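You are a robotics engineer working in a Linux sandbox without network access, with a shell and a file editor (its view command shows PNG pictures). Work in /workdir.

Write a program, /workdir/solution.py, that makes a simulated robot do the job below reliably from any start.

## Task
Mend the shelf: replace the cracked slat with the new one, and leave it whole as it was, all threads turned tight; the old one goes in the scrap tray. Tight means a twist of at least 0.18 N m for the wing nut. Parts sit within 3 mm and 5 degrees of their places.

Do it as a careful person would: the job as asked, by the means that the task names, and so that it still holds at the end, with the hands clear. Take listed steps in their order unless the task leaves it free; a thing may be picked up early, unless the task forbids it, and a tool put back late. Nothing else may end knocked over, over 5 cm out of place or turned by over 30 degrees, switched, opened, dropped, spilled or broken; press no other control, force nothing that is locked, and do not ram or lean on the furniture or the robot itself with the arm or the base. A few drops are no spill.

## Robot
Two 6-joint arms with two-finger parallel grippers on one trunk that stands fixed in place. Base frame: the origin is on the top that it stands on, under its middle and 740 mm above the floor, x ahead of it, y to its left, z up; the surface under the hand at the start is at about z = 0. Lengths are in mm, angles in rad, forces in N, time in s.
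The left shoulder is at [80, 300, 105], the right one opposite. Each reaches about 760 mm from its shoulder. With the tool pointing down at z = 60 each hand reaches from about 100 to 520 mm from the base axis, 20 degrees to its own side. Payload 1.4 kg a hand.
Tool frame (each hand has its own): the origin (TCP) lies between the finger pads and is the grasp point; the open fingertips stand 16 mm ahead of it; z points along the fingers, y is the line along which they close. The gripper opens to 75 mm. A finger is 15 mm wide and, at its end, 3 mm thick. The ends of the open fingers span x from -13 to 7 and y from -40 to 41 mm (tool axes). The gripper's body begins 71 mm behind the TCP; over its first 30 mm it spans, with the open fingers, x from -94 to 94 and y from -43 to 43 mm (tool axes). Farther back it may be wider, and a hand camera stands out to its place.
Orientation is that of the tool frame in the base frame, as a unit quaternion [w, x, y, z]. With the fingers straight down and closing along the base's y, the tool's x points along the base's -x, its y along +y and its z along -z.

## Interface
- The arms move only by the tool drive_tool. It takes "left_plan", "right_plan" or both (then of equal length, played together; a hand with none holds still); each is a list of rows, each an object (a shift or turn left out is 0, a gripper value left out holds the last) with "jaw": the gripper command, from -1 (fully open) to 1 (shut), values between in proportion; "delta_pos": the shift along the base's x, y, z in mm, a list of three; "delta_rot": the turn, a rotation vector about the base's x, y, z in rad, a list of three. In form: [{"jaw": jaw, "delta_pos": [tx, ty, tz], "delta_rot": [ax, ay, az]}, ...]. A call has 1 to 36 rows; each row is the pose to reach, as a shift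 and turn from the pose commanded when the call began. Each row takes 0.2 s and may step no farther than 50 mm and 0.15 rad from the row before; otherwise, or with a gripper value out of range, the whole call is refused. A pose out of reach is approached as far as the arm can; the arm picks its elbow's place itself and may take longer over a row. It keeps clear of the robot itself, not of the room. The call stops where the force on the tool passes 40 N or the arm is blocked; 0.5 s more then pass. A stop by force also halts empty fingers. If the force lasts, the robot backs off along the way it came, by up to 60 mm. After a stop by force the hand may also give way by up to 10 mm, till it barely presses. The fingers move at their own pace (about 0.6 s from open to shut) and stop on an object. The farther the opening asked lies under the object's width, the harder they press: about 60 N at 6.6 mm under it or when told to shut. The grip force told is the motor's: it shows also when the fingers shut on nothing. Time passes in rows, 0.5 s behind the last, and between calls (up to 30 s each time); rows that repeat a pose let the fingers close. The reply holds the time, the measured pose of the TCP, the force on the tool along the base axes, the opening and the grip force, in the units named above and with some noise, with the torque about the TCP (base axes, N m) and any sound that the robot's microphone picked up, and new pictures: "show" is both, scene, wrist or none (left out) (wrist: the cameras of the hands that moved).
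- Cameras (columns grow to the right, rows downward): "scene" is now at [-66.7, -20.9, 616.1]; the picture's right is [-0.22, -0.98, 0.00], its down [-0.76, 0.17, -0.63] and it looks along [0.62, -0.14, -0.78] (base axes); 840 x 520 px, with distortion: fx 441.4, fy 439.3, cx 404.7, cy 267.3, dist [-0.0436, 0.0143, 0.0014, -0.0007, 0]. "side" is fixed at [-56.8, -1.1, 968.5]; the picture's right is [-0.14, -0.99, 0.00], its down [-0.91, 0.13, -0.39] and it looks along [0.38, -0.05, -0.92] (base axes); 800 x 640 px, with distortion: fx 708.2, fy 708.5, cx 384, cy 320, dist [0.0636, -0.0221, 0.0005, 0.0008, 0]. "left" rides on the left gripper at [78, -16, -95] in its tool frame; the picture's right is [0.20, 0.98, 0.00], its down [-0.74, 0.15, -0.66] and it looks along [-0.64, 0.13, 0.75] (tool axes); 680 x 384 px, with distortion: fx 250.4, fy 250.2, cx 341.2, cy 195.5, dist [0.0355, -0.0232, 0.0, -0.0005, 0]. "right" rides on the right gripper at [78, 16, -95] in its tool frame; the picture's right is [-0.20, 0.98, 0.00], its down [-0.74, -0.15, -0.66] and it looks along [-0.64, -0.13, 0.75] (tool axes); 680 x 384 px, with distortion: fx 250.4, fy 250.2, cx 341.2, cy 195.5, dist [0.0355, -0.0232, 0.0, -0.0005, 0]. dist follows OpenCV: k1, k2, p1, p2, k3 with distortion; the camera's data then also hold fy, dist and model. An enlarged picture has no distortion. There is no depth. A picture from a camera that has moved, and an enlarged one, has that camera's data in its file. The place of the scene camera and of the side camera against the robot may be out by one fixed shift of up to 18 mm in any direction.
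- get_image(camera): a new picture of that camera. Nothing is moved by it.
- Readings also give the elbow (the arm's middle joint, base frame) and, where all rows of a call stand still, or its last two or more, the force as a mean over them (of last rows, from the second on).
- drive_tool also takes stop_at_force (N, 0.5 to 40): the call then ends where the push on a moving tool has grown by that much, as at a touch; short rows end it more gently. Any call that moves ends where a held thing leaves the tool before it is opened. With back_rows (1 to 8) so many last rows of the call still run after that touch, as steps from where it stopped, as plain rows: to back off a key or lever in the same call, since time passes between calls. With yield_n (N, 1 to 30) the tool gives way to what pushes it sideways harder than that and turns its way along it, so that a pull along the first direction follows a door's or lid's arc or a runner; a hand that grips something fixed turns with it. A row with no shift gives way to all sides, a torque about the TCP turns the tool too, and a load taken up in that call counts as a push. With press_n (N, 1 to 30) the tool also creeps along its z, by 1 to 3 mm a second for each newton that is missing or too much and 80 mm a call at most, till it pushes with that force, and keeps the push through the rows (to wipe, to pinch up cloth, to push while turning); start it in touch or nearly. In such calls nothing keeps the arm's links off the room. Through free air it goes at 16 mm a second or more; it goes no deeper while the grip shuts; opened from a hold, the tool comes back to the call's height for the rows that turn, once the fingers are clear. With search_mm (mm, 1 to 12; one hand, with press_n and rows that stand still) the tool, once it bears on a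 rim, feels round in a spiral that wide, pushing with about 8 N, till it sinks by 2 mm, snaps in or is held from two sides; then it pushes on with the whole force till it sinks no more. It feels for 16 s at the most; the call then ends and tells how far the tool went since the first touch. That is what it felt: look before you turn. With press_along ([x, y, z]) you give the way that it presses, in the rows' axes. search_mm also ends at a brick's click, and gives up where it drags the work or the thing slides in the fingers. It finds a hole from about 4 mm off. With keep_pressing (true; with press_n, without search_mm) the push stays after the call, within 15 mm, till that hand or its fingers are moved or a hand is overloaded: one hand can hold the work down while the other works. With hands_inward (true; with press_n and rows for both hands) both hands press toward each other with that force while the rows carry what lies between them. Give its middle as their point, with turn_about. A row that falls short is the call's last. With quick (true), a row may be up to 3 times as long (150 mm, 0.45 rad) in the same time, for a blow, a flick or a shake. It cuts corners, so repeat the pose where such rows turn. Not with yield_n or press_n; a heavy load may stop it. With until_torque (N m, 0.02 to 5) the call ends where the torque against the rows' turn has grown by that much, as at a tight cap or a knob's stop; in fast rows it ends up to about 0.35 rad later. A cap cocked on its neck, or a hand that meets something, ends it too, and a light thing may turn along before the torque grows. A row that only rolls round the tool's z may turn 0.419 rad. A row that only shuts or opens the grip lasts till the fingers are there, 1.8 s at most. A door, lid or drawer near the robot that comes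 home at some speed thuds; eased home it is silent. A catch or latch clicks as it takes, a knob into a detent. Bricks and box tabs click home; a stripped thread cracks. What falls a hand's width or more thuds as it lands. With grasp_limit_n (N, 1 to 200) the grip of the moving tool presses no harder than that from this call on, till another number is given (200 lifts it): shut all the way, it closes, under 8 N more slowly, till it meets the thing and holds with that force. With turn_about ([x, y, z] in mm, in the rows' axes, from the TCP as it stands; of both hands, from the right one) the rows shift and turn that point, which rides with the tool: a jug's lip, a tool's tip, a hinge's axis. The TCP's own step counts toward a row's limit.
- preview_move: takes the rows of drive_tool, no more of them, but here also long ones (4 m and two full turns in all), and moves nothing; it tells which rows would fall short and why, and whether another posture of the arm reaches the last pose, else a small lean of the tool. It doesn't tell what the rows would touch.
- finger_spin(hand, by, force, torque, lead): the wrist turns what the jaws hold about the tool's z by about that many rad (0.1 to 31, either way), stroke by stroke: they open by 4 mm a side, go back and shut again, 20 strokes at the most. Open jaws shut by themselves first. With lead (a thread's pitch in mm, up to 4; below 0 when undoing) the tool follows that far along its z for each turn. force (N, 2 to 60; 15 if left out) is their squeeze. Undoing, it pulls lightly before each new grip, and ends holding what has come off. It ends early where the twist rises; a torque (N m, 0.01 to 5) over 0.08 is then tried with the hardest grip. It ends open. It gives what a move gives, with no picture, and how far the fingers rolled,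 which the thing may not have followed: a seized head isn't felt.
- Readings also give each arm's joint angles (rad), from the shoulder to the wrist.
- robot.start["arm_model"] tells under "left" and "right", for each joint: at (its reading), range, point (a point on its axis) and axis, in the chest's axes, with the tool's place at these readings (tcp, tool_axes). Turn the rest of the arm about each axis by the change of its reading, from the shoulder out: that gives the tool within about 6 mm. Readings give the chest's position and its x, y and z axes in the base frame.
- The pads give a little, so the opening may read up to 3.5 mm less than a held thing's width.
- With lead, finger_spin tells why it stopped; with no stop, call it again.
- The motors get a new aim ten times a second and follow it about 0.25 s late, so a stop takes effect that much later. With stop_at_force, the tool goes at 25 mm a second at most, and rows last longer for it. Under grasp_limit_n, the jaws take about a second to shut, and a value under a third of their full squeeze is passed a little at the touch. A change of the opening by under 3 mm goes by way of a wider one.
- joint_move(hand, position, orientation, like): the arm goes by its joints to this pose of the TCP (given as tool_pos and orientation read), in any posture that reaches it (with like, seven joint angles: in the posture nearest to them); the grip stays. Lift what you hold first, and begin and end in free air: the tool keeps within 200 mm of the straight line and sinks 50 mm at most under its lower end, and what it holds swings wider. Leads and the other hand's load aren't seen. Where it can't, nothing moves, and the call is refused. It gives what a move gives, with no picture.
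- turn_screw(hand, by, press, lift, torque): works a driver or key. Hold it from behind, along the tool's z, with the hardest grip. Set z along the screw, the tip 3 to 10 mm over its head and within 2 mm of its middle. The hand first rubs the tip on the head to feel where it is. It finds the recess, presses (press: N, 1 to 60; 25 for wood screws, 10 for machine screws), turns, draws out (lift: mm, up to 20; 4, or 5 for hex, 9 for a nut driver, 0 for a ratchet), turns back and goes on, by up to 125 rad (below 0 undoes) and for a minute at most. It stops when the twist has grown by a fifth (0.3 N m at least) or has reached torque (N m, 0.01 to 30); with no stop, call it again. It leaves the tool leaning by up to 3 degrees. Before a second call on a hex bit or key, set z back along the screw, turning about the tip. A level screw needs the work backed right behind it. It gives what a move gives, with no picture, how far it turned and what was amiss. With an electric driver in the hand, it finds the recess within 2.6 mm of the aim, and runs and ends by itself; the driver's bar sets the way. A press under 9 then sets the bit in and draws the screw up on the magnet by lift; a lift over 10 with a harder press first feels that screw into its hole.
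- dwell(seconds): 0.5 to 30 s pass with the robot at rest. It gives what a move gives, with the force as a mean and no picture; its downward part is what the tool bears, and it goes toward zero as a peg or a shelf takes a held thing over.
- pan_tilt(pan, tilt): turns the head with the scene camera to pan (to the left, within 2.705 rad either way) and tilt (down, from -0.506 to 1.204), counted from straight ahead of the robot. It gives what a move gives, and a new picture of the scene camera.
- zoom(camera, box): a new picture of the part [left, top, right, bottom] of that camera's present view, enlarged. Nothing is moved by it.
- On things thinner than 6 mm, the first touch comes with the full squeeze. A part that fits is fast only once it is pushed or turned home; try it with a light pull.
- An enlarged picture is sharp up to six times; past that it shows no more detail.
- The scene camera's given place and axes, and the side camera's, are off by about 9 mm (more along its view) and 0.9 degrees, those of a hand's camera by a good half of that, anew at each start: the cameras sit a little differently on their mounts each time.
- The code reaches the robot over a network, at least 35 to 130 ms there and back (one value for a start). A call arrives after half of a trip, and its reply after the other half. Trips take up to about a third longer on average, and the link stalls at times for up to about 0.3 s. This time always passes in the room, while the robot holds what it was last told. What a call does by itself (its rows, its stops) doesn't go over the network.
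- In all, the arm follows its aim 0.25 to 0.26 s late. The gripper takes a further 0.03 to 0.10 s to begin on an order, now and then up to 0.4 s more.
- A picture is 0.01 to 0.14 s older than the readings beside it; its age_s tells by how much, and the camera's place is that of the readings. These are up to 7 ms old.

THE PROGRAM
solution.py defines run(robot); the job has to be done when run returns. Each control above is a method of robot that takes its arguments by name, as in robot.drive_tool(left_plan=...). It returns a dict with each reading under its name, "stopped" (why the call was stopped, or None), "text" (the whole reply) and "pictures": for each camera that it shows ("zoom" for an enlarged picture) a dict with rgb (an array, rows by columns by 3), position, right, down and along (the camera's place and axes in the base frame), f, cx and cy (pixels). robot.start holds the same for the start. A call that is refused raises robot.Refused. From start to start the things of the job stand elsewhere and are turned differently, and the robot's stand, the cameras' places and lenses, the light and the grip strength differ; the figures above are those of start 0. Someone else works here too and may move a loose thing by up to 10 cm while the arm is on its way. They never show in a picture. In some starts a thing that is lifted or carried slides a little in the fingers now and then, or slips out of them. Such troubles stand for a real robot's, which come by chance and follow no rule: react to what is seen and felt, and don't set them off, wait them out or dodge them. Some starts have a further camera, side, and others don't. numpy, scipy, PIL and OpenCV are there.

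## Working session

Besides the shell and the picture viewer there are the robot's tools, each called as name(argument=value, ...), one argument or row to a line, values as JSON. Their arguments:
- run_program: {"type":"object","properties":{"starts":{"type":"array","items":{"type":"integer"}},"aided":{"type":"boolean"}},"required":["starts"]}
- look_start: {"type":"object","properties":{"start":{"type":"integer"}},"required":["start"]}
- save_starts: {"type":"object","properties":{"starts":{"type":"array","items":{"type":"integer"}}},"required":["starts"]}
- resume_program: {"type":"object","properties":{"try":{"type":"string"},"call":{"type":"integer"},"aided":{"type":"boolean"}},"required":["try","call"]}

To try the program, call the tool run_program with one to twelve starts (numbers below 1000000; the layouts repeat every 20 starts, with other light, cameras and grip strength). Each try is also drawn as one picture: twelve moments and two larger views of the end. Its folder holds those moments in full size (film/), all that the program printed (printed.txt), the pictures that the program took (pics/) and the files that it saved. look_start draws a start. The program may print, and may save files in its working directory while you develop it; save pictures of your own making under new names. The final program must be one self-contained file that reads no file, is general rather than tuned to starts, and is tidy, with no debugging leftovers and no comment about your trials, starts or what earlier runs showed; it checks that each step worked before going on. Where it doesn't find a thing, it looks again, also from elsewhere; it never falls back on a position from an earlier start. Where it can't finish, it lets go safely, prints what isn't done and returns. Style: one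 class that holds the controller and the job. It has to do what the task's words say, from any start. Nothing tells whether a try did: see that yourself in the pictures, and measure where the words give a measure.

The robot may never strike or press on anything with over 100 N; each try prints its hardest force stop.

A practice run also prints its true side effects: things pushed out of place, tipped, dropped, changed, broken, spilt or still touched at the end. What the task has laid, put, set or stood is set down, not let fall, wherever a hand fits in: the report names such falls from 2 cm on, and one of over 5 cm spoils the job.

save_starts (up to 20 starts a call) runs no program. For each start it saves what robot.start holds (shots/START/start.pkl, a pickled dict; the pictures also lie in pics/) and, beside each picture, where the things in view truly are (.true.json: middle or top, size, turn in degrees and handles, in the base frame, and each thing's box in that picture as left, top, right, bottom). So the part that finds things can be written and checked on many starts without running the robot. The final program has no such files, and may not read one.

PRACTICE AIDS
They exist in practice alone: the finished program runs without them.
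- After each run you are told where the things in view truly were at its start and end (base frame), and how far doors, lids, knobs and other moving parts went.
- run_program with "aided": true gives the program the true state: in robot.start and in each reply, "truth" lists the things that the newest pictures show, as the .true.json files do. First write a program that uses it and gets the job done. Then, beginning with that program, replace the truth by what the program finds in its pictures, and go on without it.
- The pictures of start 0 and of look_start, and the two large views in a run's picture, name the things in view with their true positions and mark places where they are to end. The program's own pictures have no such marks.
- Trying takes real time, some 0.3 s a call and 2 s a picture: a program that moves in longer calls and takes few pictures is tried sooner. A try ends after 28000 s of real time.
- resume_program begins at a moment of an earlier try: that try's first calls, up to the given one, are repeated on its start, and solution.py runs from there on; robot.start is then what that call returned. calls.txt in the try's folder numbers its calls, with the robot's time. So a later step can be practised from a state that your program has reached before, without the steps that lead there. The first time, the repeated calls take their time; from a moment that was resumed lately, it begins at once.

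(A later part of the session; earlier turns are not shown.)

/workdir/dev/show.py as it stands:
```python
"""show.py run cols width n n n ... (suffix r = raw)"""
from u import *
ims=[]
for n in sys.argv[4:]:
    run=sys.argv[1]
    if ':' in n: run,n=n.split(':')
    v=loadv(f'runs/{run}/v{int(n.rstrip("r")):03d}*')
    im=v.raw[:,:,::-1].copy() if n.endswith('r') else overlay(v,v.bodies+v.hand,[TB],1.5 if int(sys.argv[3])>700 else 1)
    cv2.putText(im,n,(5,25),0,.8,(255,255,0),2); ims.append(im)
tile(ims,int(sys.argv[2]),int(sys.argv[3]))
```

run_program(
  starts=[40,42,44,45,46,47,50,53,54,55,57,58],
  aided=true,
)

```text
start 40: the program ran to its end; ended at 1925 s after 715 calls; force stops 0; side effects: none; picture: runs/013_start40/film.png
truly, at the start (base frame, mm): slat middle [328.0, 2.0, 26.0], turned -90.0 degrees; slat middle [328.0, -64.0, 26.0], turned -90.0 degrees; slat middle [286.0, -353.0, 6.0], turned 105.0 degrees; slat middle [328.0, -196.0, 26.0], turned -90.0 degrees; holding batten middle [234.0, -97.0, 39.0], turned -90.0 degrees; spacer collar middle [234.0, -97.0, 50.0], turned -90.0 degrees; holding batten middle [422.0, -97.0, 39.0], turned -90.0 degrees; spacer collar middle [422.0, -97.0, 50.0], turned -90.0 degrees; wing nut middle [234.0, -97.0, 64.0], turned -90.0 degrees; wing nut middle [422.0, -97.0, 64.0], turned -90.0 degrees; cracked slat middle [328.0, -130.0, 26.0], turned -90.0 degrees; scrap top [333.0, 283.0, 4.0], turned -90.0 degrees; scrap tray middle [333.0, 283.0, 18.0], turned -90.0 degrees; shelf frame middle [328.0, -97.0, 32.0], turned -90.0 degrees; leaflet middle [585.0, -69.0, 133.0], turned -92.0 degrees
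truly, at the end (base frame, mm): slat middle [328.0, 3.0, 26.0], turned -90.0 degrees; slat middle [328.0, -63.0, 26.0], turned -90.0 degrees; slat middle [328.0, -129.0, 26.0], turned 90.0 degrees; slat middle [328.0, -195.0, 26.0], turned -90.0 degrees; holding batten middle [234.0, -97.0, 39.0], turned -90.0 degrees; spacer collar middle [233.0, -96.0, 50.0], turned -91.0 degrees; holding batten middle [422.0, -95.0, 39.0], turned -90.0 degrees; spacer collar middle [420.0, -96.0, 50.0], turned -90.0 degrees; wing nut middle [233.0, -96.0, 64.0], turned -76.0 degrees; wing nut middle [421.0, -96.0, 64.0], turned 13.0 degrees; cracked slat middle [339.0, 289.0, 10.0], turned -90.0 degrees; scrap top [336.0, 283.0, 4.0], turned -90.0 degrees; scrap tray middle [336.0, 283.0, 18.0], turned -90.0 degrees; shelf frame middle [327.0, -96.0, 32.0], turned -90.0 degrees
Looking again: the slat has turned in the fingers.
The shelf is mended.

start 42: the program ran to its end; ended at 2638 s after 985 calls; force stops 0; side effects: none; picture: runs/013_start42/film.png
truly, at the start (base frame, mm): slat middle [378.0, -48.0, 26.0], turned -90.0 degrees; slat middle [378.0, -114.0, 26.0], turned -90.0 degrees; slat middle [196.0, -429.0, 6.0], turned 102.0 degrees; slat middle [378.0, -246.0, 26.0], turned -90.0 degrees; holding batten middle [284.0, -147.0, 39.0], turned -90.0 degrees; spacer collar middle [284.0, -147.0, 50.0], turned -90.0 degrees; holding batten middle [472.0, -147.0, 39.0], turned -90.0 degrees; spacer collar middle [472.0, -147.0, 50.0], turned -90.0 degrees; wing nut middle [284.0, -147.0, 64.0], turned -90.0 degrees; wing nut middle [472.0, -147.0, 64.0], turned -90.0 degrees; cracked slat middle [378.0, -180.0, 26.0], turned -90.0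 degrees; scrap top [383.0, 233.0, 4.0], turned -90.0 degrees; scrap tray middle [383.0, 233.0, 18.0], turned -90.0 degrees; shelf frame middle [378.0, -147.0, 32.0], turned -90.0 degrees; leaflet middle [629.0, -156.0, 133.0], turned -95.0 degrees
truly, at the end (base frame, mm): slat middle [377.0, -47.0, 26.0], turned -90.0 degrees; slat middle [377.0, -113.0, 26.0], turned -90.0 degrees; slat middle [377.0, -179.0, 26.0], turned 90.0 degrees; slat middle [377.0, -245.0, 26.0], turned -90.0 degrees; holding batten middle [283.0, -147.0, 39.0], turned -90.0 degrees; spacer collar middle [283.0, -146.0, 50.0], turned -90.0 degrees; holding batten middle [471.0, -146.0, 39.0], turned -90.0 degrees; spacer collar middle [471.0, -145.0, 50.0], turned -85.0 degrees; wing nut middle [283.0, -146.0, 64.0], turned 9.0 degrees; wing nut middle [471.0, -146.0, 64.0], turned -23.0 degrees; cracked slat middle [383.0, 234.0, 10.0], turned -90.0 degrees; scrap top [383.0, 233.0, 4.0], turned -90.0 degrees; scrap tray middle [383.0, 233.0, 18.0], turned -90.0 degrees; shelf frame middle [377.0, -146.0, 32.0], turned -90.0 degrees
Looking again: the batten does not go in.
Looking again: the batten does not go in.
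Looking again: the batten does not go in.
The shelf is mended.

start 44: the program ran to its end; ended at 1782 s after 688 calls; force stops 0; side effects: none; picture: runs/013_start44/film.png
truly, at the start (base frame, mm): slat middle [378.0, 252.0, 26.0], turned -90.0 degrees; slat middle [378.0, 186.0, 26.0], turned -90.0 degrees; slat middle [182.0, -104.0, 6.0], turned -126.0 degrees; slat middle [378.0, 54.0, 26.0], turned -90.0 degrees; holding batten middle [284.0, 153.0, 39.0], turned -90.0 degrees; spacer collar middle [284.0, 153.0, 50.0], turned -90.0 degrees; holding batten middle [472.0, 153.0, 39.0], turned -90.0 degrees; spacer collar middle [472.0, 153.0, 50.0], turned -90.0 degrees; wing nut middle [284.0, 153.0, 64.0], turned -90.0 degrees; wing nut middle [472.0, 153.0, 64.0], turned -90.0 degrees; cracked slat middle [378.0, 120.0, 26.0], turned -90.0 degrees; scrap top [383.0, 533.0, 4.0], turned -90.0 degrees; shelf frame middle [378.0, 153.0, 32.0], turned -90.0 degrees; leaflet middle [624.0, 176.0, 133.0], turned -84.0 degrees; scrap tray middle [383.0, 533.0, 18.0], turned -90.0 degrees
truly, at the end (base frame, mm): slat middle [379.0, 252.0, 26.0], turned -90.0 degrees; slat middle [378.0, 186.0, 26.0], turned -90.0 degrees; slat middle [377.0, 120.0, 26.0], turned -90.0 degrees; slat middle [377.0, 54.0, 26.0], turned -90.0 degrees; holding batten middle [285.0, 154.0, 39.0], turned -91.0 degrees; spacer collar middle [285.0, 154.0, 50.0], turned -91.0 degrees; holding batten middle [472.0, 153.0, 39.0], turned -91.0 degrees; spacer collar middle [472.0, 153.0, 50.0], turned -90.0 degrees; wing nut middle [284.0, 154.0, 64.0], turned 126.0 degrees; wing nut middle [472.0, 153.0, 64.0], turned 162.0 degrees; cracked slat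 middle [380.0, 538.0, 10.0], turned -90.0 degrees; scrap top [383.0, 533.0, 4.0], turned -90.0 degrees; scrap tray middle [383.0, 533.0, 18.0], turned -90.0 degrees; shelf frame middle [378.0, 153.0, 32.0], turned -90.0 degrees
The shelf is mended.

start 45: the program ran to its end; ended at 1956 s after 744 calls; force stops 0; side effects: none; picture: runs/013_start45/film.png
truly, at the start (base frame, mm): slat middle [378.0, -48.0, 26.0], turned -90.0 degrees; slat middle [378.0, -114.0, 26.0], turned -90.0 degrees; slat middle [469.0, -493.0, 6.0], turned 158.0 degrees; slat middle [378.0, -246.0, 26.0], turned -90.0 degrees; holding batten middle [284.0, -147.0, 39.0], turned -90.0 degrees; spacer collar middle [284.0, -147.0, 50.0], turned -90.0 degrees; holding batten middle [472.0, -147.0, 39.0], turned -90.0 degrees; spacer collar middle [472.0, -147.0, 50.0], turned -90.0 degrees; wing nut middle [284.0, -147.0, 64.0], turned -90.0 degrees; wing nut middle [472.0, -147.0, 64.0], turned -90.0 degrees; cracked slat middle [378.0, -180.0, 26.0], turned -90.0 degrees; scrap top [383.0, 233.0, 4.0], turned -90.0 degrees; scrap tray middle [383.0, 233.0, 18.0], turned -90.0 degrees; shelf frame middle [378.0, -147.0, 32.0], turned -90.0 degrees; leaflet middle [628.0, -90.0, 133.0], turned -86.0 degrees
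truly, at the end (base frame, mm): slat middle [378.0, -48.0, 26.0], turned -90.0 degrees; slat middle [378.0, -113.0, 26.0], turned -90.0 degrees; slat middle [378.0, -180.0, 26.0], turned 90.0 degrees; slat middle [377.0, -246.0, 26.0], turned -90.0 degrees; holding batten middle [284.0, -147.0, 39.0], turned -90.0 degrees; spacer collar middle [283.0, -147.0, 50.0], turned -89.0 degrees; holding batten middle [471.0, -146.0, 39.0], turned -90.0 degrees; spacer collar middle [472.0, -146.0, 50.0], turned -88.0 degrees; wing nut middle [283.0, -146.0, 64.0], turned -43.0 degrees; wing nut middle [471.0, -147.0, 64.0], turned -172.0 degrees; cracked slat middle [387.0, 232.0, 10.0], turned -89.0 degrees; scrap top [383.0, 233.0, 4.0], turned -90.0 degrees; scrap tray middle [383.0, 233.0, 18.0], turned -90.0 degrees; shelf frame middle [377.0, -146.0, 32.0], turned -90.0 degrees
The shelf is mended.

start 46: the program ran to its end; ended at 1938 s after 770 calls; force stops 0; side effects: none; picture: runs/013_start46/film.png
truly, at the start (base frame, mm): slat middle [278.0, 52.0, 26.0], turned -90.0 degrees; slat middle [278.0, -14.0, 26.0], turned -90.0 degrees; slat middle [251.0, -335.0, 6.0], turned -54.0 degrees; slat middle [278.0, -146.0, 26.0], turned -90.0 degrees; holding batten middle [184.0, -47.0, 39.0], turned -90.0 degrees; spacer collar middle [184.0, -47.0, 50.0], turned -90.0 degrees; holding batten middle [372.0, -47.0, 39.0], turned -90.0 degrees; spacer collar middle [372.0, -47.0, 50.0], turned -90.0 degrees; wing nut middle [184.0, -47.0, 64.0], turned -90.0 degrees; wing nut middle [372.0, -47.0, 64.0], turned -90.0 degrees; cracked slat middle [278.0, -80.0, 26.0], turned -90.0 degrees; scrap top [283.0, 333.0, 4.0], turned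 -90.0 degrees; scrap tray middle [283.0, 333.0, 18.0], turned -90.0 degrees; leaflet middle [520.0, -128.0, 133.0], turned -95.0 degrees; shelf frame middle [278.0, -47.0, 32.0], turned -90.0 degrees
truly, at the end (base frame, mm): slat middle [278.0, 52.0, 26.0], turned -90.0 degrees; slat middle [278.0, -14.0, 26.0], turned -90.0 degrees; slat middle [277.0, -80.0, 26.0], turned -90.0 degrees; slat middle [277.0, -146.0, 26.0], turned -90.0 degrees; holding batten middle [184.0, -45.0, 39.0], turned -90.0 degrees; spacer collar middle [184.0, -46.0, 50.0], turned -87.0 degrees; holding batten middle [372.0, -47.0, 39.0], turned -91.0 degrees; spacer collar middle [371.0, -47.0, 50.0], turned -90.0 degrees; wing nut middle [183.0, -46.0, 64.0], turned -129.0 degrees; wing nut middle [371.0, -47.0, 64.0], turned -148.0 degrees; cracked slat middle [283.0, 334.0, 10.0], turned -90.0 degrees; scrap top [283.0, 333.0, 4.0], turned -90.0 degrees; scrap tray middle [283.0, 333.0, 18.0], turned -90.0 degrees; leaflet middle [520.0, -128.0, 133.0], turned -95.0 degrees; shelf frame middle [277.0, -46.0, 32.0], turned -90.0 degrees
The shelf is mended.

start 47: the program ran to its end; ended at 2189 s after 888 calls; force stops 0; side effects: none; picture: runs/013_start47/film.png
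truly, at the start (base frame, mm): slat middle [378.0, 52.0, 26.0], turned -90.0 degrees; slat middle [378.0, -14.0, 26.0], turned -90.0 degrees; slat middle [430.0, -363.0, 6.0], turned 1.0 degrees; slat middle [378.0, -146.0, 26.0], turned -90.0 degrees; holding batten middle [284.0, -47.0, 39.0], turned -90.0 degrees; spacer collar middle [284.0, -47.0, 50.0], turned -90.0 degrees; holding batten middle [472.0, -47.0, 39.0], turned -90.0 degrees; spacer collar middle [472.0, -47.0, 50.0], turned -90.0 degrees; wing nut middle [284.0, -47.0, 64.0], turned -90.0 degrees; wing nut middle [472.0, -47.0, 64.0], turned -90.0 degrees; cracked slat middle [378.0, -80.0, 26.0], turned -90.0 degrees; scrap top [383.0, 333.0, 4.0], turned -90.0 degrees; scrap tray middle [383.0, 333.0, 18.0], turned -90.0 degrees; shelf frame middle [378.0, -47.0, 32.0], turned -90.0 degrees; leaflet middle [631.0, -44.0, 133.0], turned -88.0 degrees
truly, at the end (base frame, mm): slat middle [378.0, 52.0, 26.0], turned -90.0 degrees; slat middle [378.0, -14.0, 26.0], turned -90.0 degrees; slat middle [377.0, -79.0, 26.0], turned 90.0 degrees; slat middle [377.0, -145.0, 26.0], turned -90.0 degrees; holding batten middle [284.0, -47.0, 39.0], turned -90.0 degrees; spacer collar middle [284.0, -47.0, 50.0], turned -91.0 degrees; holding batten middle [471.0, -46.0, 39.0], turned -90.0 degrees; spacer collar middle [472.0, -46.0, 50.0], turned -91.0 degrees; wing nut middle [283.0, -46.0, 64.0], turned -121.0 degrees; wing nut middle [471.0, -46.0, 64.0], turned -153.0 degrees; cracked slat middle [373.0, 332.0, 10.0], turned -90.0 degrees; scrap top [383.0, 333.0, 4.0], turned -90.0 degrees; scrap tray middle [383.0, 333.0, 18.0], turned -90.0 degrees; shelf frame middle [377.0, -46.0, 32.0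], turned -90.0 degrees
The shelf is mended.

start 50: the program ran to its end; ended at 2004 s after 765 calls; force stops 0; side effects: none; picture: runs/013_start50/film.png
truly, at the start (base frame, mm): slat middle [278.0, 52.0, 26.0], turned -90.0 degrees; slat middle [278.0, -14.0, 26.0], turned -90.0 degrees; slat middle [411.0, -307.0, 6.0], turned 93.0 degrees; slat middle [278.0, -146.0, 26.0], turned -90.0 degrees; holding batten middle [184.0, -47.0, 39.0], turned -90.0 degrees; spacer collar middle [184.0, -47.0, 50.0], turned -90.0 degrees; holding batten middle [372.0, -47.0, 39.0], turned -90.0 degrees; spacer collar middle [372.0, -47.0, 50.0], turned -90.0 degrees; wing nut middle [184.0, -47.0, 64.0], turned -90.0 degrees; wing nut middle [372.0, -47.0, 64.0], turned -90.0 degrees; cracked slat middle [278.0, -80.0, 26.0], turned -90.0 degrees; scrap top [283.0, 333.0, 4.0], turned -90.0 degrees; scrap tray middle [283.0, 333.0, 18.0], turned -90.0 degrees; shelf frame middle [278.0, -47.0, 32.0], turned -90.0 degrees; leaflet middle [534.0, -16.0, 133.0], turned -87.0 degrees
truly, at the end (base frame, mm): slat middle [277.0, 52.0, 26.0], turned -90.0 degrees; slat middle [277.0, -14.0, 26.0], turned -90.0 degrees; slat middle [277.0, -80.0, 26.0], turned 90.0 degrees; slat middle [277.0, -146.0, 26.0], turned -90.0 degrees; holding batten middle [183.0, -48.0, 39.0], turned -90.0 degrees; spacer collar middle [183.0, -48.0, 50.0], turned -91.0 degrees; holding batten middle [371.0, -47.0, 39.0], turned -90.0 degrees; spacer collar middle [371.0, -47.0, 50.0], turned -90.0 degrees; wing nut middle [183.0, -47.0, 64.0], turned 59.0 degrees; wing nut middle [371.0, -47.0, 64.0], turned 6.0 degrees; cracked slat middle [283.0, 331.0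, 10.0], turned -89.0 degrees; scrap top [283.0, 333.0, 4.0], turned -90.0 degrees; scrap tray middle [283.0, 333.0, 18.0], turned -90.0 degrees; shelf frame middle [277.0, -47.0, 32.0], turned -90.0 degrees; leaflet middle [534.0, -16.0, 133.0], turned -87.0 degrees
The shelf is mended.

start 53: the program ran to its end; ended at 2202 s after 911 calls; force stops 0; side effects: none; picture: runs/013_start53/film.png
truly, at the start (base frame, mm): slat middle [378.0, 52.0, 26.0], turned -90.0 degrees; slat middle [378.0, -14.0, 26.0], turned -90.0 degrees; slat middle [260.0, -314.0, 6.0], turned 104.0 degrees; slat middle [378.0, -146.0, 26.0], turned -90.0 degrees; holding batten middle [284.0, -47.0, 39.0], turned -90.0 degrees; spacer collar middle [284.0, -47.0, 50.0], turned -90.0 degrees; holding batten middle [472.0, -47.0, 39.0], turned -90.0 degrees; spacer collar middle [472.0, -47.0, 50.0], turned -90.0 degrees; wing nut middle [284.0, -47.0, 64.0], turned -90.0 degrees; wing nut middle [472.0, -47.0, 64.0], turned -90.0 degrees; cracked slat middle [378.0, -80.0, 26.0], turned -90.0 degrees; scrap top [383.0, 333.0, 4.0], turned -90.0 degrees; scrap tray middle [383.0, 333.0, 18.0], turned -90.0 degrees; shelf frame middle [378.0, -47.0, 32.0], turned -90.0 degrees; leaflet middle [629.0, -65.0, 133.0], turned -90.0 degrees
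truly, at the end (base frame, mm): slat middle [379.0, 52.0, 26.0], turned -90.0 degrees; slat middle [378.0, -14.0, 26.0], turned -90.0 degrees; slat middle [377.0, -80.0, 26.0], turned 90.0 degrees; slat middle [377.0, -146.0, 26.0], turned -90.0 degrees; holding batten middle [284.0, -46.0, 39.0], turned -91.0 degrees; spacer collar middle [284.0, -46.0, 50.0], turned -88.0 degrees; holding batten middle [472.0, -47.0, 39.0], turned -91.0 degrees; spacer collar middle [472.0, -47.0, 50.0], turned -89.0 degrees; wing nut middle [284.0, -46.0, 64.0], turned -14.0 degrees; wing nut middle [472.0, -47.0, 64.0], turned -11.0 degrees; cracked slat middle [369.0, 333.0, 10.0], turned -90.0 degrees; scrap top [383.0, 333.0, 4.0], turned -90.0 degrees; scrap tray middle [383.0, 333.0, 18.0], turned -90.0 degrees; shelf frame middle [378.0, -47.0, 32.0], turned -90.0 degrees
Looking again: the wing nut slipped out of the fingers.
The shelf is mended.

start 54: the program ran to its end; ended at 1686 s after 694 calls; force stops 0; side effects: none; picture: runs/013_start54/film.png
truly, at the start (base frame, mm): slat middle [378.0, 52.0, 26.0], turned -90.0 degrees; slat middle [378.0, -14.0, 26.0], turned -90.0 degrees; slat middle [464.0, -393.0, 6.0], turned 47.0 degrees; slat middle [378.0, -146.0, 26.0], turned -90.0 degrees; holding batten middle [284.0, -47.0, 39.0], turned -90.0 degrees; spacer collar middle [284.0, -47.0, 50.0], turned -90.0 degrees; holding batten middle [472.0, -47.0, 39.0], turned -90.0 degrees; spacer collar middle [472.0, -47.0, 50.0], turned -90.0 degrees; wing nut middle [284.0, -47.0, 64.0], turned -90.0 degrees; wing nut middle [472.0, -47.0, 64.0], turned -90.0 degrees; cracked slat middle [378.0, -80.0, 26.0], turned -90.0 degrees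; scrap top [383.0, 333.0, 4.0], turned -90.0 degrees; scrap tray middle [383.0, 333.0, 18.0], turned -90.0 degrees; shelf frame middle [378.0, -47.0, 32.0], turned -90.0 degrees; leaflet middle [622.0, -18.0, 133.0], turned -92.0 degrees
truly, at the end (base frame, mm): slat middle [378.0, 52.0, 26.0], turned -90.0 degrees; slat middle [378.0, -14.0, 26.0], turned -90.0 degrees; slat middle [397.0, -395.0, 6.0], turned 85.0 degrees; slat middle [379.0, -146.0, 26.0], turned -90.0 degrees; holding batten middle [139.0, -24.0, 7.0], turned -90.0 degrees; spacer collar middle [239.0, 178.0, 4.0], turned -89.0 degrees; holding batten middle [188.0, -47.0, 7.0], turned -90.0 degrees; spacer collar middle [316.0, 201.0, 4.0], turned -90.0 degrees; wing nut middle [292.0, -297.0, 11.0], turned -90.0 degrees; wing nut middle [268.0, -369.0, 11.0], turned 91.0 degrees; cracked slat middle [380.0, 333.0, 10.0], turned -90.0 degrees; scrap top [383.0, 333.0, 4.0], turned -90.0 degrees; scrap tray middle [383.0, 333.0, 18.0], turned -90.0 degrees; shelf frame middle [378.0, -47.0, 32.0], turned -90.0 degrees; leaflet middle [622.0, -18.0, 133.0], turned -92.0 degrees
Looking again: the wing nut does not show on its stud.
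Looking again: the slat has turned in the fingers.
Looking again: the slat has turned in the fingers.
Looking again: the slat has turned in the fingers.
Looking again: the slat has turned in the fingers.
Looking again: the slat has turned in the fingers.
Looking again: the slat has turned in the fingers.
Looking again: the slat has turned in the fingers.
Looking again: the slat is not where it was.
Stopped: the slat does not get to its place.  Not done: putting in the new slat; putting back the battens and collars; tightening the wing nuts; taking the hands clear.

start 55: the program ran to its end; ended at 1934 s after 757 calls; force stops 0; side effects: none; picture: runs/013_start55/film.png
truly, at the start (base frame, mm): slat middle [278.0, 52.0, 26.0], turned -90.0 degrees; slat middle [278.0, -14.0, 26.0], turned -90.0 degrees; slat middle [223.0, -317.0, 6.0], turned -114.0 degrees; slat middle [278.0, -146.0, 26.0], turned -90.0 degrees; holding batten middle [184.0, -47.0, 39.0], turned -90.0 degrees; spacer collar middle [184.0, -47.0, 50.0], turned -90.0 degrees; holding batten middle [372.0, -47.0, 39.0], turned -90.0 degrees; spacer collar middle [372.0, -47.0, 50.0], turned -90.0 degrees; wing nut middle [184.0, -47.0, 64.0], turned -90.0 degrees; wing nut middle [372.0, -47.0, 64.0], turned -90.0 degrees; cracked slat middle [278.0, -80.0, 26.0], turned -90.0 degrees; scrap top [283.0, 333.0, 4.0], turned -90.0 degrees; scrap tray middle [283.0, 333.0, 18.0], turned -90.0 degrees; leaflet middle [537.0, -37.0, 133.0], turned -86.0 degrees; shelf frame middle [278.0, -47.0, 32.0], turned -90.0 degrees
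truly, at the end (base frame, mm): slat middle [277.0, 53.0, 26.0], turned -90.0 degrees; slat middle [277.0, -13.0, 26.0], turned -90.0 degrees; slat middle [277.0, -79.0, 26.0], turned -90.0 degrees; slat middle [277.0, -145.0, 26.0], turned -90.0 degrees; holding batten middle [184.0, -47.0, 39.0], turned -90.0 degrees; spacer collar middle [183.0, -47.0, 50.0], turned -90.0 degrees; holding batten middle [372.0, -46.0, 39.0], turned -90.0 degrees; spacer collar middle [371.0, -46.0, 50.0], turned -90.0 degrees; wing nut middle [183.0, -47.0, 64.0], turned 6.0 degrees; wing nut middle [371.0, -47.0, 64.0], turned 6.0 degrees; cracked slat middle [284.0, 330.0, 10.0], turned -90.0 degrees; scrap top [283.0, 333.0, 4.0], turned -90.0 degrees; scrap tray middle [283.0, 333.0, 18.0], turned -90.0 degrees; shelf frame middle [277.0, -47.0, 32.0], turned -90.0 degrees; leaflet middle [537.0, -37.0, 133.0], turned -86.0 degrees
The shelf is mended.

start 57: the program ran to its end; ended at 2141 s after 901 calls; force stops 0; side effects: none; picture: runs/013_start57/film.png
truly, at the start (base frame, mm): slat middle [378.0, 52.0, 26.0], turned -90.0 degrees; slat middle [378.0, -14.0, 26.0], turned -90.0 degrees; slat middle [374.0, -403.0, 6.0], turned 141.0 degrees; slat middle [378.0, -146.0, 26.0], turned -90.0 degrees; holding batten middle [284.0, -47.0, 39.0], turned -90.0 degrees; spacer collar middle [284.0, -47.0, 50.0], turned -90.0 degrees; holding batten middle [472.0, -47.0, 39.0], turned -90.0 degrees; spacer collar middle [472.0, -47.0, 50.0], turned -90.0 degrees; wing nut middle [284.0, -47.0, 64.0], turned -90.0 degrees; wing nut middle [472.0, -47.0, 64.0], turned -90.0 degrees; cracked slat middle [378.0, -80.0, 26.0], turned -90.0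 degrees; scrap top [383.0, 333.0, 4.0], turned -90.0 degrees; scrap tray middle [383.0, 333.0, 18.0], turned -90.0 degrees; shelf frame middle [378.0, -47.0, 32.0], turned -90.0 degrees; leaflet middle [636.0, -80.0, 133.0], turned -94.0 degrees
truly, at the end (base frame, mm): slat middle [378.0, 52.0, 26.0], turned -90.0 degrees; slat middle [378.0, -14.0, 26.0], turned -90.0 degrees; slat middle [377.0, -80.0, 26.0], turned 90.0 degrees; slat middle [377.0, -146.0, 26.0], turned -90.0 degrees; holding batten middle [284.0, -48.0, 39.0], turned -90.0 degrees; spacer collar middle [283.0, -48.0, 50.0], turned -90.0 degrees; holding batten middle [471.0, -47.0, 39.0], turned -90.0 degrees; spacer collar middle [471.0, -47.0, 50.0], turned -87.0 degrees; wing nut middle [283.0, -47.0, 64.0], turned -132.0 degrees; wing nut middle [471.0, -47.0, 64.0], turned -152.0 degrees; cracked slat middle [381.0, 332.0, 10.0], turned -90.0 degrees; scrap top [383.0, 333.0, 4.0], turned -90.0 degrees; scrap tray middle [383.0, 333.0, 18.0], turned -90.0 degrees; shelf frame middle [377.0, -47.0, 32.0], turned -90.0 degrees
Looking again: the fingers missed the wing nut.
The shelf is mended.

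start 58: the program ran to its end; ended at 1593 s after 684 calls; force stops 0; side effects: none; picture: runs/013_start58/film.png
truly, at the start (base frame, mm): slat middle [378.0, 102.0, 26.0], turned -90.0 degrees; slat middle [378.0, 36.0, 26.0], turned -90.0 degrees; slat middle [259.0, -246.0, 6.0], turned 58.0 degrees; slat middle [378.0, -96.0, 26.0], turned -90.0 degrees; holding batten middle [284.0, 3.0, 39.0], turned -90.0 degrees; spacer collar middle [284.0, 3.0, 50.0], turned -90.0 degrees; holding batten middle [472.0, 3.0, 39.0], turned -90.0 degrees; spacer collar middle [472.0, 3.0, 50.0], turned -90.0 degrees; wing nut middle [284.0, 3.0, 64.0], turned -90.0 degrees; wing nut middle [472.0, 3.0, 64.0], turned -90.0 degrees; cracked slat middle [378.0, -30.0, 26.0], turned -90.0 degrees; scrap top [383.0, 383.0, 4.0], turned -90.0 degrees; scrap tray middle [383.0, 383.0, 18.0], turned -90.0 degrees; leaflet middle [626.0, -84.0, 133.0], turned -88.0 degrees; shelf frame middle [378.0, 3.0, 32.0], turned -90.0 degrees
truly, at the end (base frame, mm): slat middle [378.0, 102.0, 26.0], turned -90.0 degrees; slat middle [378.0, 36.0, 26.0], turned -90.0 degrees; slat middle [263.0, -221.0, 6.0], turned 90.0 degrees; slat middle [378.0, -96.0, 26.0], turned -90.0 degrees; holding batten middle [140.0, 2.0, 7.0], turned -90.0 degrees; spacer collar middle [340.0, 252.0, 4.0], turned -90.0 degrees; holding batten middle [191.0, 1.0, 7.0], turned -90.0 degrees; spacer collar middle [415.0, 254.0, 4.0], turned -90.0 degrees; wing nut middle [415.0, -246.0, 11.0], turned -89.0 degrees; wing nut middle [269.0, 250.0, 11.0], turned -88.0 degrees; cracked slat middle [376.0, 383.0, 10.0], turned -90.0 degrees; scrap top [383.0, 383.0, 4.0], turned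 -90.0 degrees; scrap tray middle [383.0, 383.0, 18.0], turned -90.0 degrees; shelf frame middle [378.0, 3.0, 32.0], turned -90.0 degrees; leaflet middle [626.0, -84.0, 133.0], turned -88.0 degrees
Looking again: the slat has turned in the fingers.
Looking again: the slat has turned in the fingers.
Looking again: the slat has turned in the fingers.
Looking again: the slat has turned in the fingers.
Looking again: the slat has turned in the fingers.
Looking again: the slat has turned in the fingers.
Looking again: the slat has turned in the fingers.
Looking again: the slat has turned in the fingers.
Stopped: the slat does not get to its place.  Not done: putting in the new slat; putting back the battens and collars; tightening the wing nuts; taking the hands clear.
```

```bash
cd /workdir; for s in 40 54 58; do echo == $s; grep -B7 "SETBACK in place the slat has turned" runs/013_start$s/log.txt | grep -v "look v.*True" | cut -c1-170 | head -16; done; grep -h "fit v.* slat" runs/01[123]_*/log.txt | grep -E " t([5-9]|[1-9][0-9])\.[0-9]\] true" | cut -c1-150 | head -50
```

```text
== 40
333 914s    < hoist None [-47.1 -255.0 79.5 y14.7 t0.9] true [ -47. -255.   77.] y195 t1 gap 42.9 F [-3.2  1.1 -3.2] Tz 0.03
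335 920s      fit v100 slat True 0.89/53 [-0.2 -32.6 79.6 y0.1 t0.3] true [ -2. -33.  79.] y180 t1
335 920s    < carry None [-0.2 -32.6 79.6 y0.1 t0.3] true [ -2. -33.  79.] y180 t1 gap 42.9 F [-1.7 -1.  -1.7] Tz -0.01
336 923s    < reach None [ 0.5 -0.5  1.6 -0.  -0.2  0.2]
337 923s     fit v101 slat True 0.68/27 0.60/31 0.57/35 [-2.2 -33.6 44.1 y1.6 t21.9] true [ -1. -34.  45.] y180 t0
337 923s   !! SETBACK in place the slat has turned in the fingers
== 54
483 1158s    < hoist None [79.6 -347.6 72.9 y-43.3 t2.3] true [  80. -344.   70.] y137 t2 gap 43.1 F [-5.7  0.3 -4.4] Tz 0.00
485 1165s      fit v150 slat True 0.89/57 [-1.6 -33.5 80.7 y-0.1 t0.5] true [ -3. -33.  80.] y180 t1
485 1165s    < carry None [-1.6 -33.5 80.7 y-0.1 t0.5] true [ -3. -33.  80.] y180 t1 gap 43.1 F [-2.2 -0.6 -2. ] Tz -0.03
486 1168s    < reach None [ 0.4  0.3 -0.3 -0.  -0.2  0.3]
487 1168s     fit v151 slat True 0.80/33 0.68/36 0.64/33 [-1.9 -33.5 42.1 y1.2 t22.4] true [  0. -33.  42.] y180 t0
487 1168s   !! SETBACK in place the slat has turned in the fingers
--
515 1237s    < hoist None [55.0 -274.2 77.6 y-0.1 t2.0] true [  55. -273.   75.] y180 t2 gap 42.9 F [-1.9 -0.7 -1.8] Tz 0.01
517 1243s      fit v161 slat True 0.96/60 [-0.7 -34.1 82.9 y-0.3 t0.1] true [ -2. -34.  83.] y180 t0
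517 1243s    < carry None [-0.7 -34.1 82.9 y-0.3 t0.1] true [ -2. -34.  83.] y180 t0 gap 42.9 F [-1.5 -1.4 -1.5] Tz 0.01
518 1246s    < reach None [ 0.4  0.8  0.4 -0.  -0.1  0.3]
519 1246s     fit v162 slat True 0.78/32 0.65/33 0.64/33 [-1.7 -32.2 43.2 y1.1 t22.3] true [ -1. -32.  42.] y181 t0
519 1246s   !! SETBACK in place the slat has turned in the fingers
--
545 1311s    < hoist None [57.3 -275.3 73.5 y-0.2 t2.0] true [  57. -273.   70.] y180 t2 gap 43.1 F [-0.3 -0.2 -2.6] Tz -0.03
547 1317s      fit v172 slat True 0.90/57 [0.5 -34.9 80.9 y-0.4 t0.3] true [ -1. -35.  81.] y180 t0
== 58
458 1062s    < hoist None [-121.2 -251.4 78.1 y-32.0 t0.7] true [-122. -250.   77.] y148 t1 gap 42.9 F [-1.4  0.9 -3.4] Tz -0.04
460 1068s      fit v141 slat True 0.84/48 [1.0 -33.3 82.7 y-0.3 t0.2] true [  0. -33.  83.] y180 t0
460 1068s    < carry None [1.0 -33.3 82.7 y-0.3 t0.2] true [  0. -33.  83.] y180 t0 gap 42.9 F [ 0.6  0.6 -1.6] Tz -0.01
461 1071s    < reach None [-0.6  0.3  0.6  0.1 -0.2  0.2]
462 1071s     fit v142 slat True 0.82/30 0.66/33 0.63/30 [-3.3 -32.8 43.0 y0.3 t22.7] true [ -1. -33.  43.] y180 t0
462 1071s   !! SETBACK in place the slat has turned in the fingers
--
487 1130s    < hoist None [-117.0 -227.0 78.5 y-0.4 t1.1] true [-117. -226.   76.] y180 t1 gap 42.8 F [-0.1 -0.4 -1.4] Tz 0.02
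489 1135s      fit v152 slat True 0.85/46 [-0.3 -33.5 81.9 y0.1 t0.1] true [ -2. -33.  82.] y180 t0
489 1135s    < carry None [-0.3 -33.5 81.9 y0.1 t0.1] true [ -2. -33.  82.] y180 t0 gap 42.8 F [-1.7 -1.2 -1. ] Tz -0.01
490 1138s    < reach None [-1.3 -0.6 -0.5 -0.   0.1  0.1]
491 1138s     fit v153 slat True 0.77/29 0.68/87 0.64/31 [-3.6 -33.0 41.5 y0.1 t23.1] true [ -3. -33.  42.] y180 t0
491 1138s   !! SETBACK in place the slat has turned in the fingers
--
517 1199s    < hoist None [-117.6 -225.6 78.3 y0.1 t1.1] true [-118. -225.   76.] y180 t1 gap 42.9 F [ 1.2  0.7 -2.3] Tz 0.01
519 1205s      fit v163 slat True 0.86/48 [-0.4 -32.1 82.7 y0.2 t0.2] true [ -2. -32.  83.] y180 t0
469 1143s     fit v148 cracked slat True 0.42/25 0.40/29 0.36/25 [-6.2 -31.8 24.5 y-0.2 t10.5] true [  1. -34.  20.] y0 t0
472 1150s     fit v149 cracked slat False 0.34/34 0.33/31 0.33/36 [-6.2 -31.8 24.5 y-0.2 t10.5] true [  1. -34.  20.] y0 t0
644 1511s       fit v207 slat True 0.74/78 0.74/77 0.74/77 [8.8 -299.6 81.1 y29.6 t6.5] true [  -1. -305.   70.] y210 t7
481 1267s     fit v159 slat True 0.79/32 0.64/34 0.63/32 [-3.0 -32.9 43.0 y0.7 t22.6] true [  0. -34.  43.] y180 t0
513 1322s      fit v162 slat True 0.60/39 0.59/35 0.56/34 [-5.3 -33.6 83.4 y-0.8 t5.4] true [-10. -34.  78.] y0 t5
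537 1390s     fit v170 slat True 0.65/31 0.65/63 0.64/63 [-0.0 -32.8 24.8 y1.5 t15.1] true [ -9. -33.  20.] y0 t3
460 1187s      fit v144 slat True 0.93/80 0.91/84 0.91/81 [-188.2 -239.4 78.7 y7.2 t32.7] true [-193. -241.   23.] y8 t32
464 1194s       fit v146 slat True 0.87/78 [-186.1 -237.3 137.1 y7.1 t32.9] true [-191. -239.   82.] y8 t32
418 1095s     fit v131 slat True 0.88/54 0.80/54 0.74/57 [-2.8 -33.1 43.2 y-0.6 t22.6] true [  0. -33.  43.] y180 t0
423 1108s     fit v132 slat True 0.56/69 0.56/66 0.55/65 [3.2 -32.1 33.8 y0.7 t7.7] true [  1. -32.  20.] y181 t8
412 1051s      fit v125 slat True 0.91/93 0.89/93 0.89/91 [-188.1 -242.2 75.8 y8.5 t30.7] true [-193. -243.   22.] y8 t30
416 1057s       fit v127 slat True 0.90/94 [-186.5 -241.6 133.5 y8.5 t31.1] true [-192. -242.   79.] y9 t31
465 1115s     fit v140 slat True 0.81/54 0.79/27 0.77/52 [-4.8 -32.7 42.2 y0.2 t28.2] true [ 1. 33. 20.] y0 t0
337 923s     fit v101 slat True 0.68/27 0.60/31 0.57/35 [-2.2 -33.6 44.1 y1.6 t21.9] true [ -1. -34.  45.] y180 t0
487 1168s     fit v151 slat True 0.80/33 0.68/36 0.64/33 [-1.9 -33.5 42.1 y1.2 t22.4] true [  0. -33.  42.] y180 t0
519 1246s     fit v162 slat True 0.78/32 0.65/33 0.64/33 [-1.7 -32.2 43.2 y1.1 t22.3] true [ -1. -32.  42.] y181 t0
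549 1320s     fit v173 slat True 0.78/33 0.62/34 0.61/33 [-2.7 -32.9 41.9 y0.9 t22.6] true [ -2. -33.  42.] y180 t0
579 1394s     fit v184 slat True 0.73/30 0.64/34 0.64/35 [-3.9 -32.4 42.7 y1.0 t22.6] true [ -2. -32.  42.] y180 t0
608 1465s     fit v195 slat True 0.73/31 0.65/35 0.61/30 [-2.9 -33.1 42.7 y1.2 t22.3] true [ -1. -33.  42.] y180 t0
639 1540s     fit v206 slat True 0.79/33 0.63/31 0.61/32 [-3.2 -32.4 43.4 y0.9 t22.9] true [ -2. -32.  42.] y180 t0
668 1610s     fit v217 slat True 0.76/29 0.63/33 0.61/31 [-3.4 -33.5 41.8 y0.8 t22.6] true [ -2. -33.  41.] y180 t0
462 1071s     fit v142 slat True 0.82/30 0.66/33 0.63/30 [-3.3 -32.8 43.0 y0.3 t22.7] true [ -1. -33.  43.] y180 t0
491 1138s     fit v153 slat True 0.77/29 0.68/87 0.64/31 [-3.6 -33.0 41.5 y0.1 t23.1] true [ -3. -33.  42.] y180 t0
521 1208s     fit v164 slat True 0.82/30 0.66/30 0.63/30 [-1.4 -34.6 41.7 y-0.1 t22.9] true [ -1. -34.  41.] y180 t0
550 1275s     fit v175 slat True 0.90/57 0.76/57 0.72/60 [-2.9 -34.1 41.6 y-0.4 t23.1] true [ -2. -34.  41.] y180 t0
579 1342s     fit v186 slat True 0.80/30 0.66/34 0.64/32 [-1.9 -32.9 41.6 y-0.2 t23.1] true [ -1. -33.  41.] y180 t0
608 1409s     fit v197 slat True 0.82/30 0.63/30 0.59/31 [-2.1 -32.4 43.6 y-0.1 t22.9] true [ -1. -32.  43.] y180 t0
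637 1476s     fit v208 slat True 0.83/31 0.67/33 0.65/31 [-3.8 -34.0 43.1 y-0.2 t23.2] true [ -2. -34.  42.] y180 t0
666 1544s     fit v219 slat True 0.80/30 0.74/57 0.65/32 [-3.3 -32.8 41.9 y0.0 t23.1] true [ -2. -33.  42.] y180 t0
```

```bash
cd /workdir; python3 dev/show.py 013_start58 2 700 141 142 142r 175
```

```text
(no output)
```

View /workdir/dev/t.png

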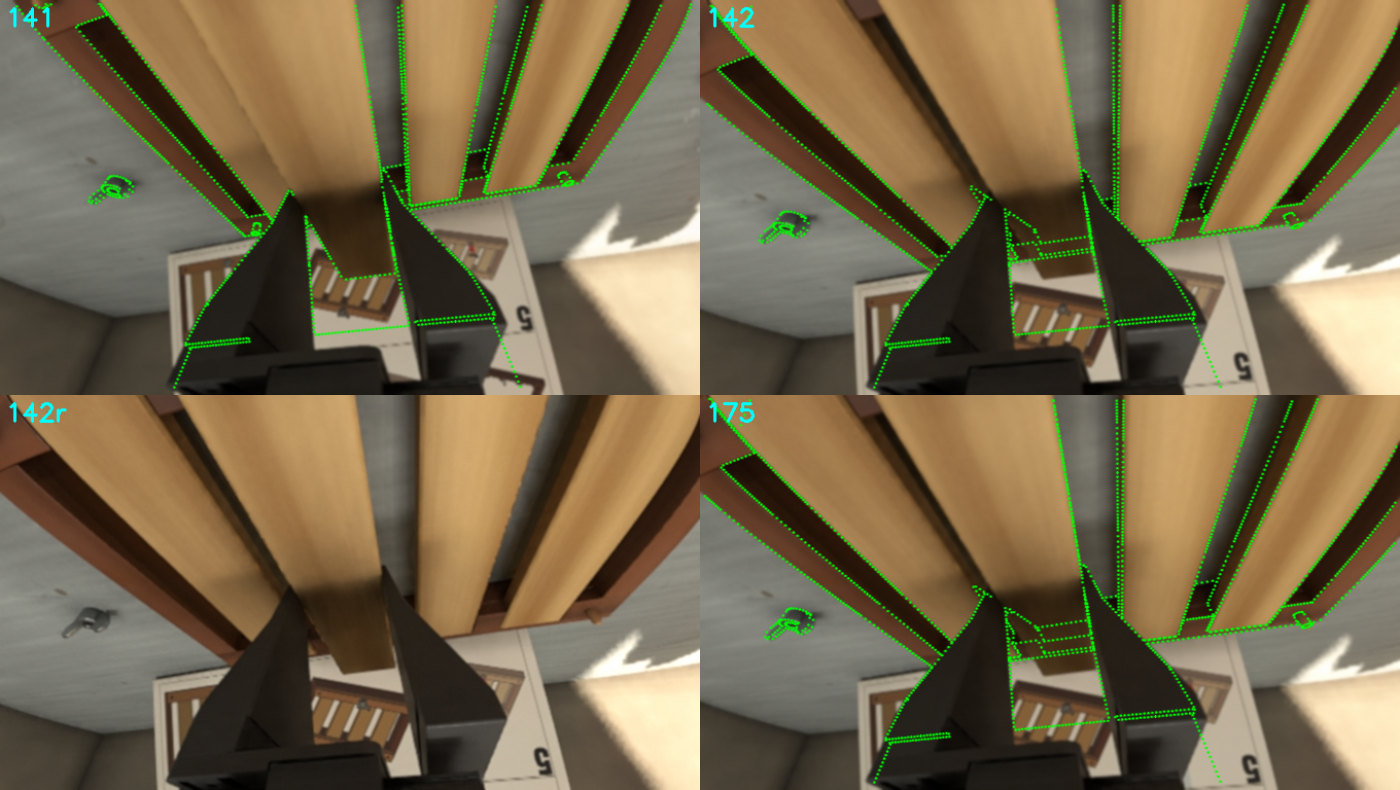

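```bash
cd /workdir; grep -n "SETBACK\|checkpoint 1[5-9]" runs/013_start42/log.txt; grep -B42 -m1 "SETBACK" runs/013_start42/log.txt | grep -v "look v.*True" | cut -c1-185
```

```text
402:387 1048s == checkpoint 15
434:413 1108s == checkpoint 16
525:482 1295s   !! SETBACK in place the batten does not go in
645:572 1532s   !! SETBACK in place the batten does not go in
758:658 1755s   !! SETBACK in place the batten does not go in
814:701 1862s == checkpoint 17
847:734 1929s == checkpoint 18
887:774 2009s == checkpoint 19
449 1188s    < carry None [-93.2 -0.7 82.6 y0.1 t0.4] true [-93.   2.  76.] y0 t7 gap 27.7 F [-0.6 -0.9 -0.4] Tz -0.04
450 1192s    < reach None [-1.2 -0.7 -1.4 -0.   0.3 -0.2]
451 1192s     fit v139 batten True 0.76/106 0.75/104 0.74/104 [-96.2 -3.7 74.7 y-0.4 t0.9] true [-95.   2.  65.] y0 t8
454 1202s    < reach None [ 3.   0.9  2.3  0.3 -1.   0.1]
455 1204s    < ease None [ 3.   0.8  8.6  0.5 -1.2 -0.2][-90.7 0.9 68.8 y-0.2 t1.3] true [-89.   6.  58.] y0 t6 gap 27.7 F [ 1.3  1.2 10. ] Tz -0.03
456 1204s     fit v140 batten True 0.73/95 0.72/74 0.70/95 [-90.1 0.6 69.0 y-0.1 t1.5] true [-89.   6.  58.] y0 t6
457 1212s    < jiggle None [-90.9 0.9 68.9 y0.0 t1.8] true [-89.   7.  59.] y0 t5 gap 27.7 F [-1.6 -1.8  5.9] Tz 0.00
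458 1214s    < ease None [ 5.7  1.5  9.1  0.6 -1.9 -0.1][-90.9 1.2 68.9 y-0.0 t2.0] true [-89.   7.  59.] y0 t5 gap 27.7 F [2.1 0.3 9.6] Tz 0.04
459 1214s     fit v141 batten True 0.69/93 0.69/80 0.64/75 [-90.4 0.8 68.8 y-0.2 t2.0] true [-89.   7.  59.] y0 t5
460 1222s    < jiggle None [-91.6 0.6 68.9 y0.3 t2.4] true [-90.   7.  59.] y1 t4 gap 27.7 F [-0.9 -1.6  5.4] Tz 0.03
461 1224s    < ease None [ 6.8  1.9  8.9  0.7 -2.2 -0.1][-91.5 1.0 68.7 y0.1 t2.4] true [-90.   7.  59.] y0 t4 gap 27.7 F [ 1.3 -0.7  7.5] Tz 0.01
462 1224s     fit v142 batten True 0.74/103 0.72/101 0.67/84 [-91.4 1.2 68.8 y0.2 t2.3] true [-90.   7.  59.] y0 t4
463 1232s    < jiggle None [-92.1 1.0 69.1 y0.1 t2.2] true [-91.   7.  58.] y0 t5 gap 27.7 F [2.7 0.8 8.2] Tz 0.02
464 1234s    < ease None [ 6.4  2.5  8.9  1.1 -2.1 -0. ][-92.0 0.7 68.9 y0.1 t2.4] true [-91.   7.  58.] y0 t5 gap 27.7 F [ 0.4 -0.2  8.6] Tz 0.04
465 1234s     fit v143 batten True 0.73/104 0.72/103 0.64/88 [-91.3 3.4 67.1 y0.1 t3.1] true [-91.   7.  58.] y0 t5
466 1242s    < jiggle None [-92.2 1.7 67.7 y0.1 t2.5] true [-92.   6.  57.] y1 t5 gap 27.7 F [1.  0.3 5.4] Tz 0.01
467 1244s    < ease None [ 6.3  6.2  8.7  1.7 -2.   0.1][-92.0 1.9 67.4 y0.1 t2.6] true [-92.   6.  57.] y0 t5 gap 27.7 F [2.1 1.2 8.7] Tz 0.05
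468 1244s     fit v144 batten True 0.76/107 0.74/107 0.73/105 [-91.6 3.1 67.2 y0.2 t2.7] true [-92.   6.  57.] y0 t5
469 1252s    < jiggle None [-92.2 1.9 67.1 y-0.3 t2.6] true [-92.   5.  56.] y0 t6 gap 27.7 F [0.4 0.6 7.5] Tz -0.03
470 1254s    < ease None [ 6.3  6.6  8.9  2.  -2.   0.1][-92.1 2.3 67.0 y-0.1 t2.9] true [-92.   5.  56.] y0 t5 gap 27.7 F [ 2.1  1.4 10.4] Tz 0.01
471 1254s     fit v145 batten True 0.72/105 0.71/103 0.71/103 [-92.1 2.1 66.9 y-0.1 t2.9] true [-92.   5.  56.] y0 t5
472 1262s    < jiggle None [-93.1 1.0 67.0 y-0.1 t2.4] true [-93.   4.  57.] y0 t6 gap 27.7 F [-0.6  0.1  5.1] Tz 0.01
473 1264s    < ease None [ 5.5  5.7  8.9  1.7 -1.7 -0. ][-92.9 1.3 66.9 y-0.1 t2.4] true [-93.   4.  57.] y0 t6 gap 27.7 F [1.8 0.8 8.1] Tz 0.01
474 1264s     fit v146 batten True 0.72/101 0.70/100 0.69/99 [-93.0 1.2 66.9 y-0.1 t2.4] true [-93.   4.  57.] y0 t5
475 1273s    < jiggle None [-93.0 0.3 66.9 y-0.1 t2.2] true [-93.   3.  58.] y0 t5 gap 27.7 F [-0.2  0.6  7.4] Tz 0.02
476 1275s    < ease None [ 5.3  5.1  8.9  1.5 -1.8 -0. ][-93.0 0.6 66.8 y0.0 t2.4] true [-93.   3.  58.] y0 t5 gap 27.7 F [ 0.7 -0.6  8.2] Tz -0.01
477 1275s     fit v147 batten True 0.73/103 0.73/102 0.72/101 [-93.3 0.9 66.8 y0.0 t2.3] true [-93.   3.  58.] y0 t5
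478 1283s    < jiggle None [-93.9 0.3 66.9 y0.1 t2.2] true [-93.   3.  57.] y0 t5 gap 27.7 F [-1.6 -1.4  6.6] Tz 0.07
479 1285s    < ease None [ 4.7  4.9  9.   1.5 -1.8 -0. ][-93.7 0.4 66.9 y0.0 t2.3] true [-93.   3.  58.] y0 t5 gap 27.7 F [ 1.1 -0.8  8.2] Tz 0.03
480 1285s     fit v148 batten True 0.74/102 0.74/102 0.72/101 [-93.6 0.4 66.8 y-0.0 t2.3] true [-93.   3.  58.] y0 t5
481 1292s    < jiggle None [-93.8 -0.6 66.9 y-0.4 t1.9] true [-94.   2.  58.] y0 t5 gap 27.7 F [1.1 0.1 7.3] Tz -0.06
482 1295s    < ease None [ 4.9  4.2  8.9  1.4 -1.5 -0.3][-93.6 -0.4 66.8 y-0.2 t2.1] true [-94.   2.  58.] y0 t5 gap 27.7 F [0.8 0.7 9.3] Tz -0.01
482 1295s   !! SETBACK in place the batten does not go in
```

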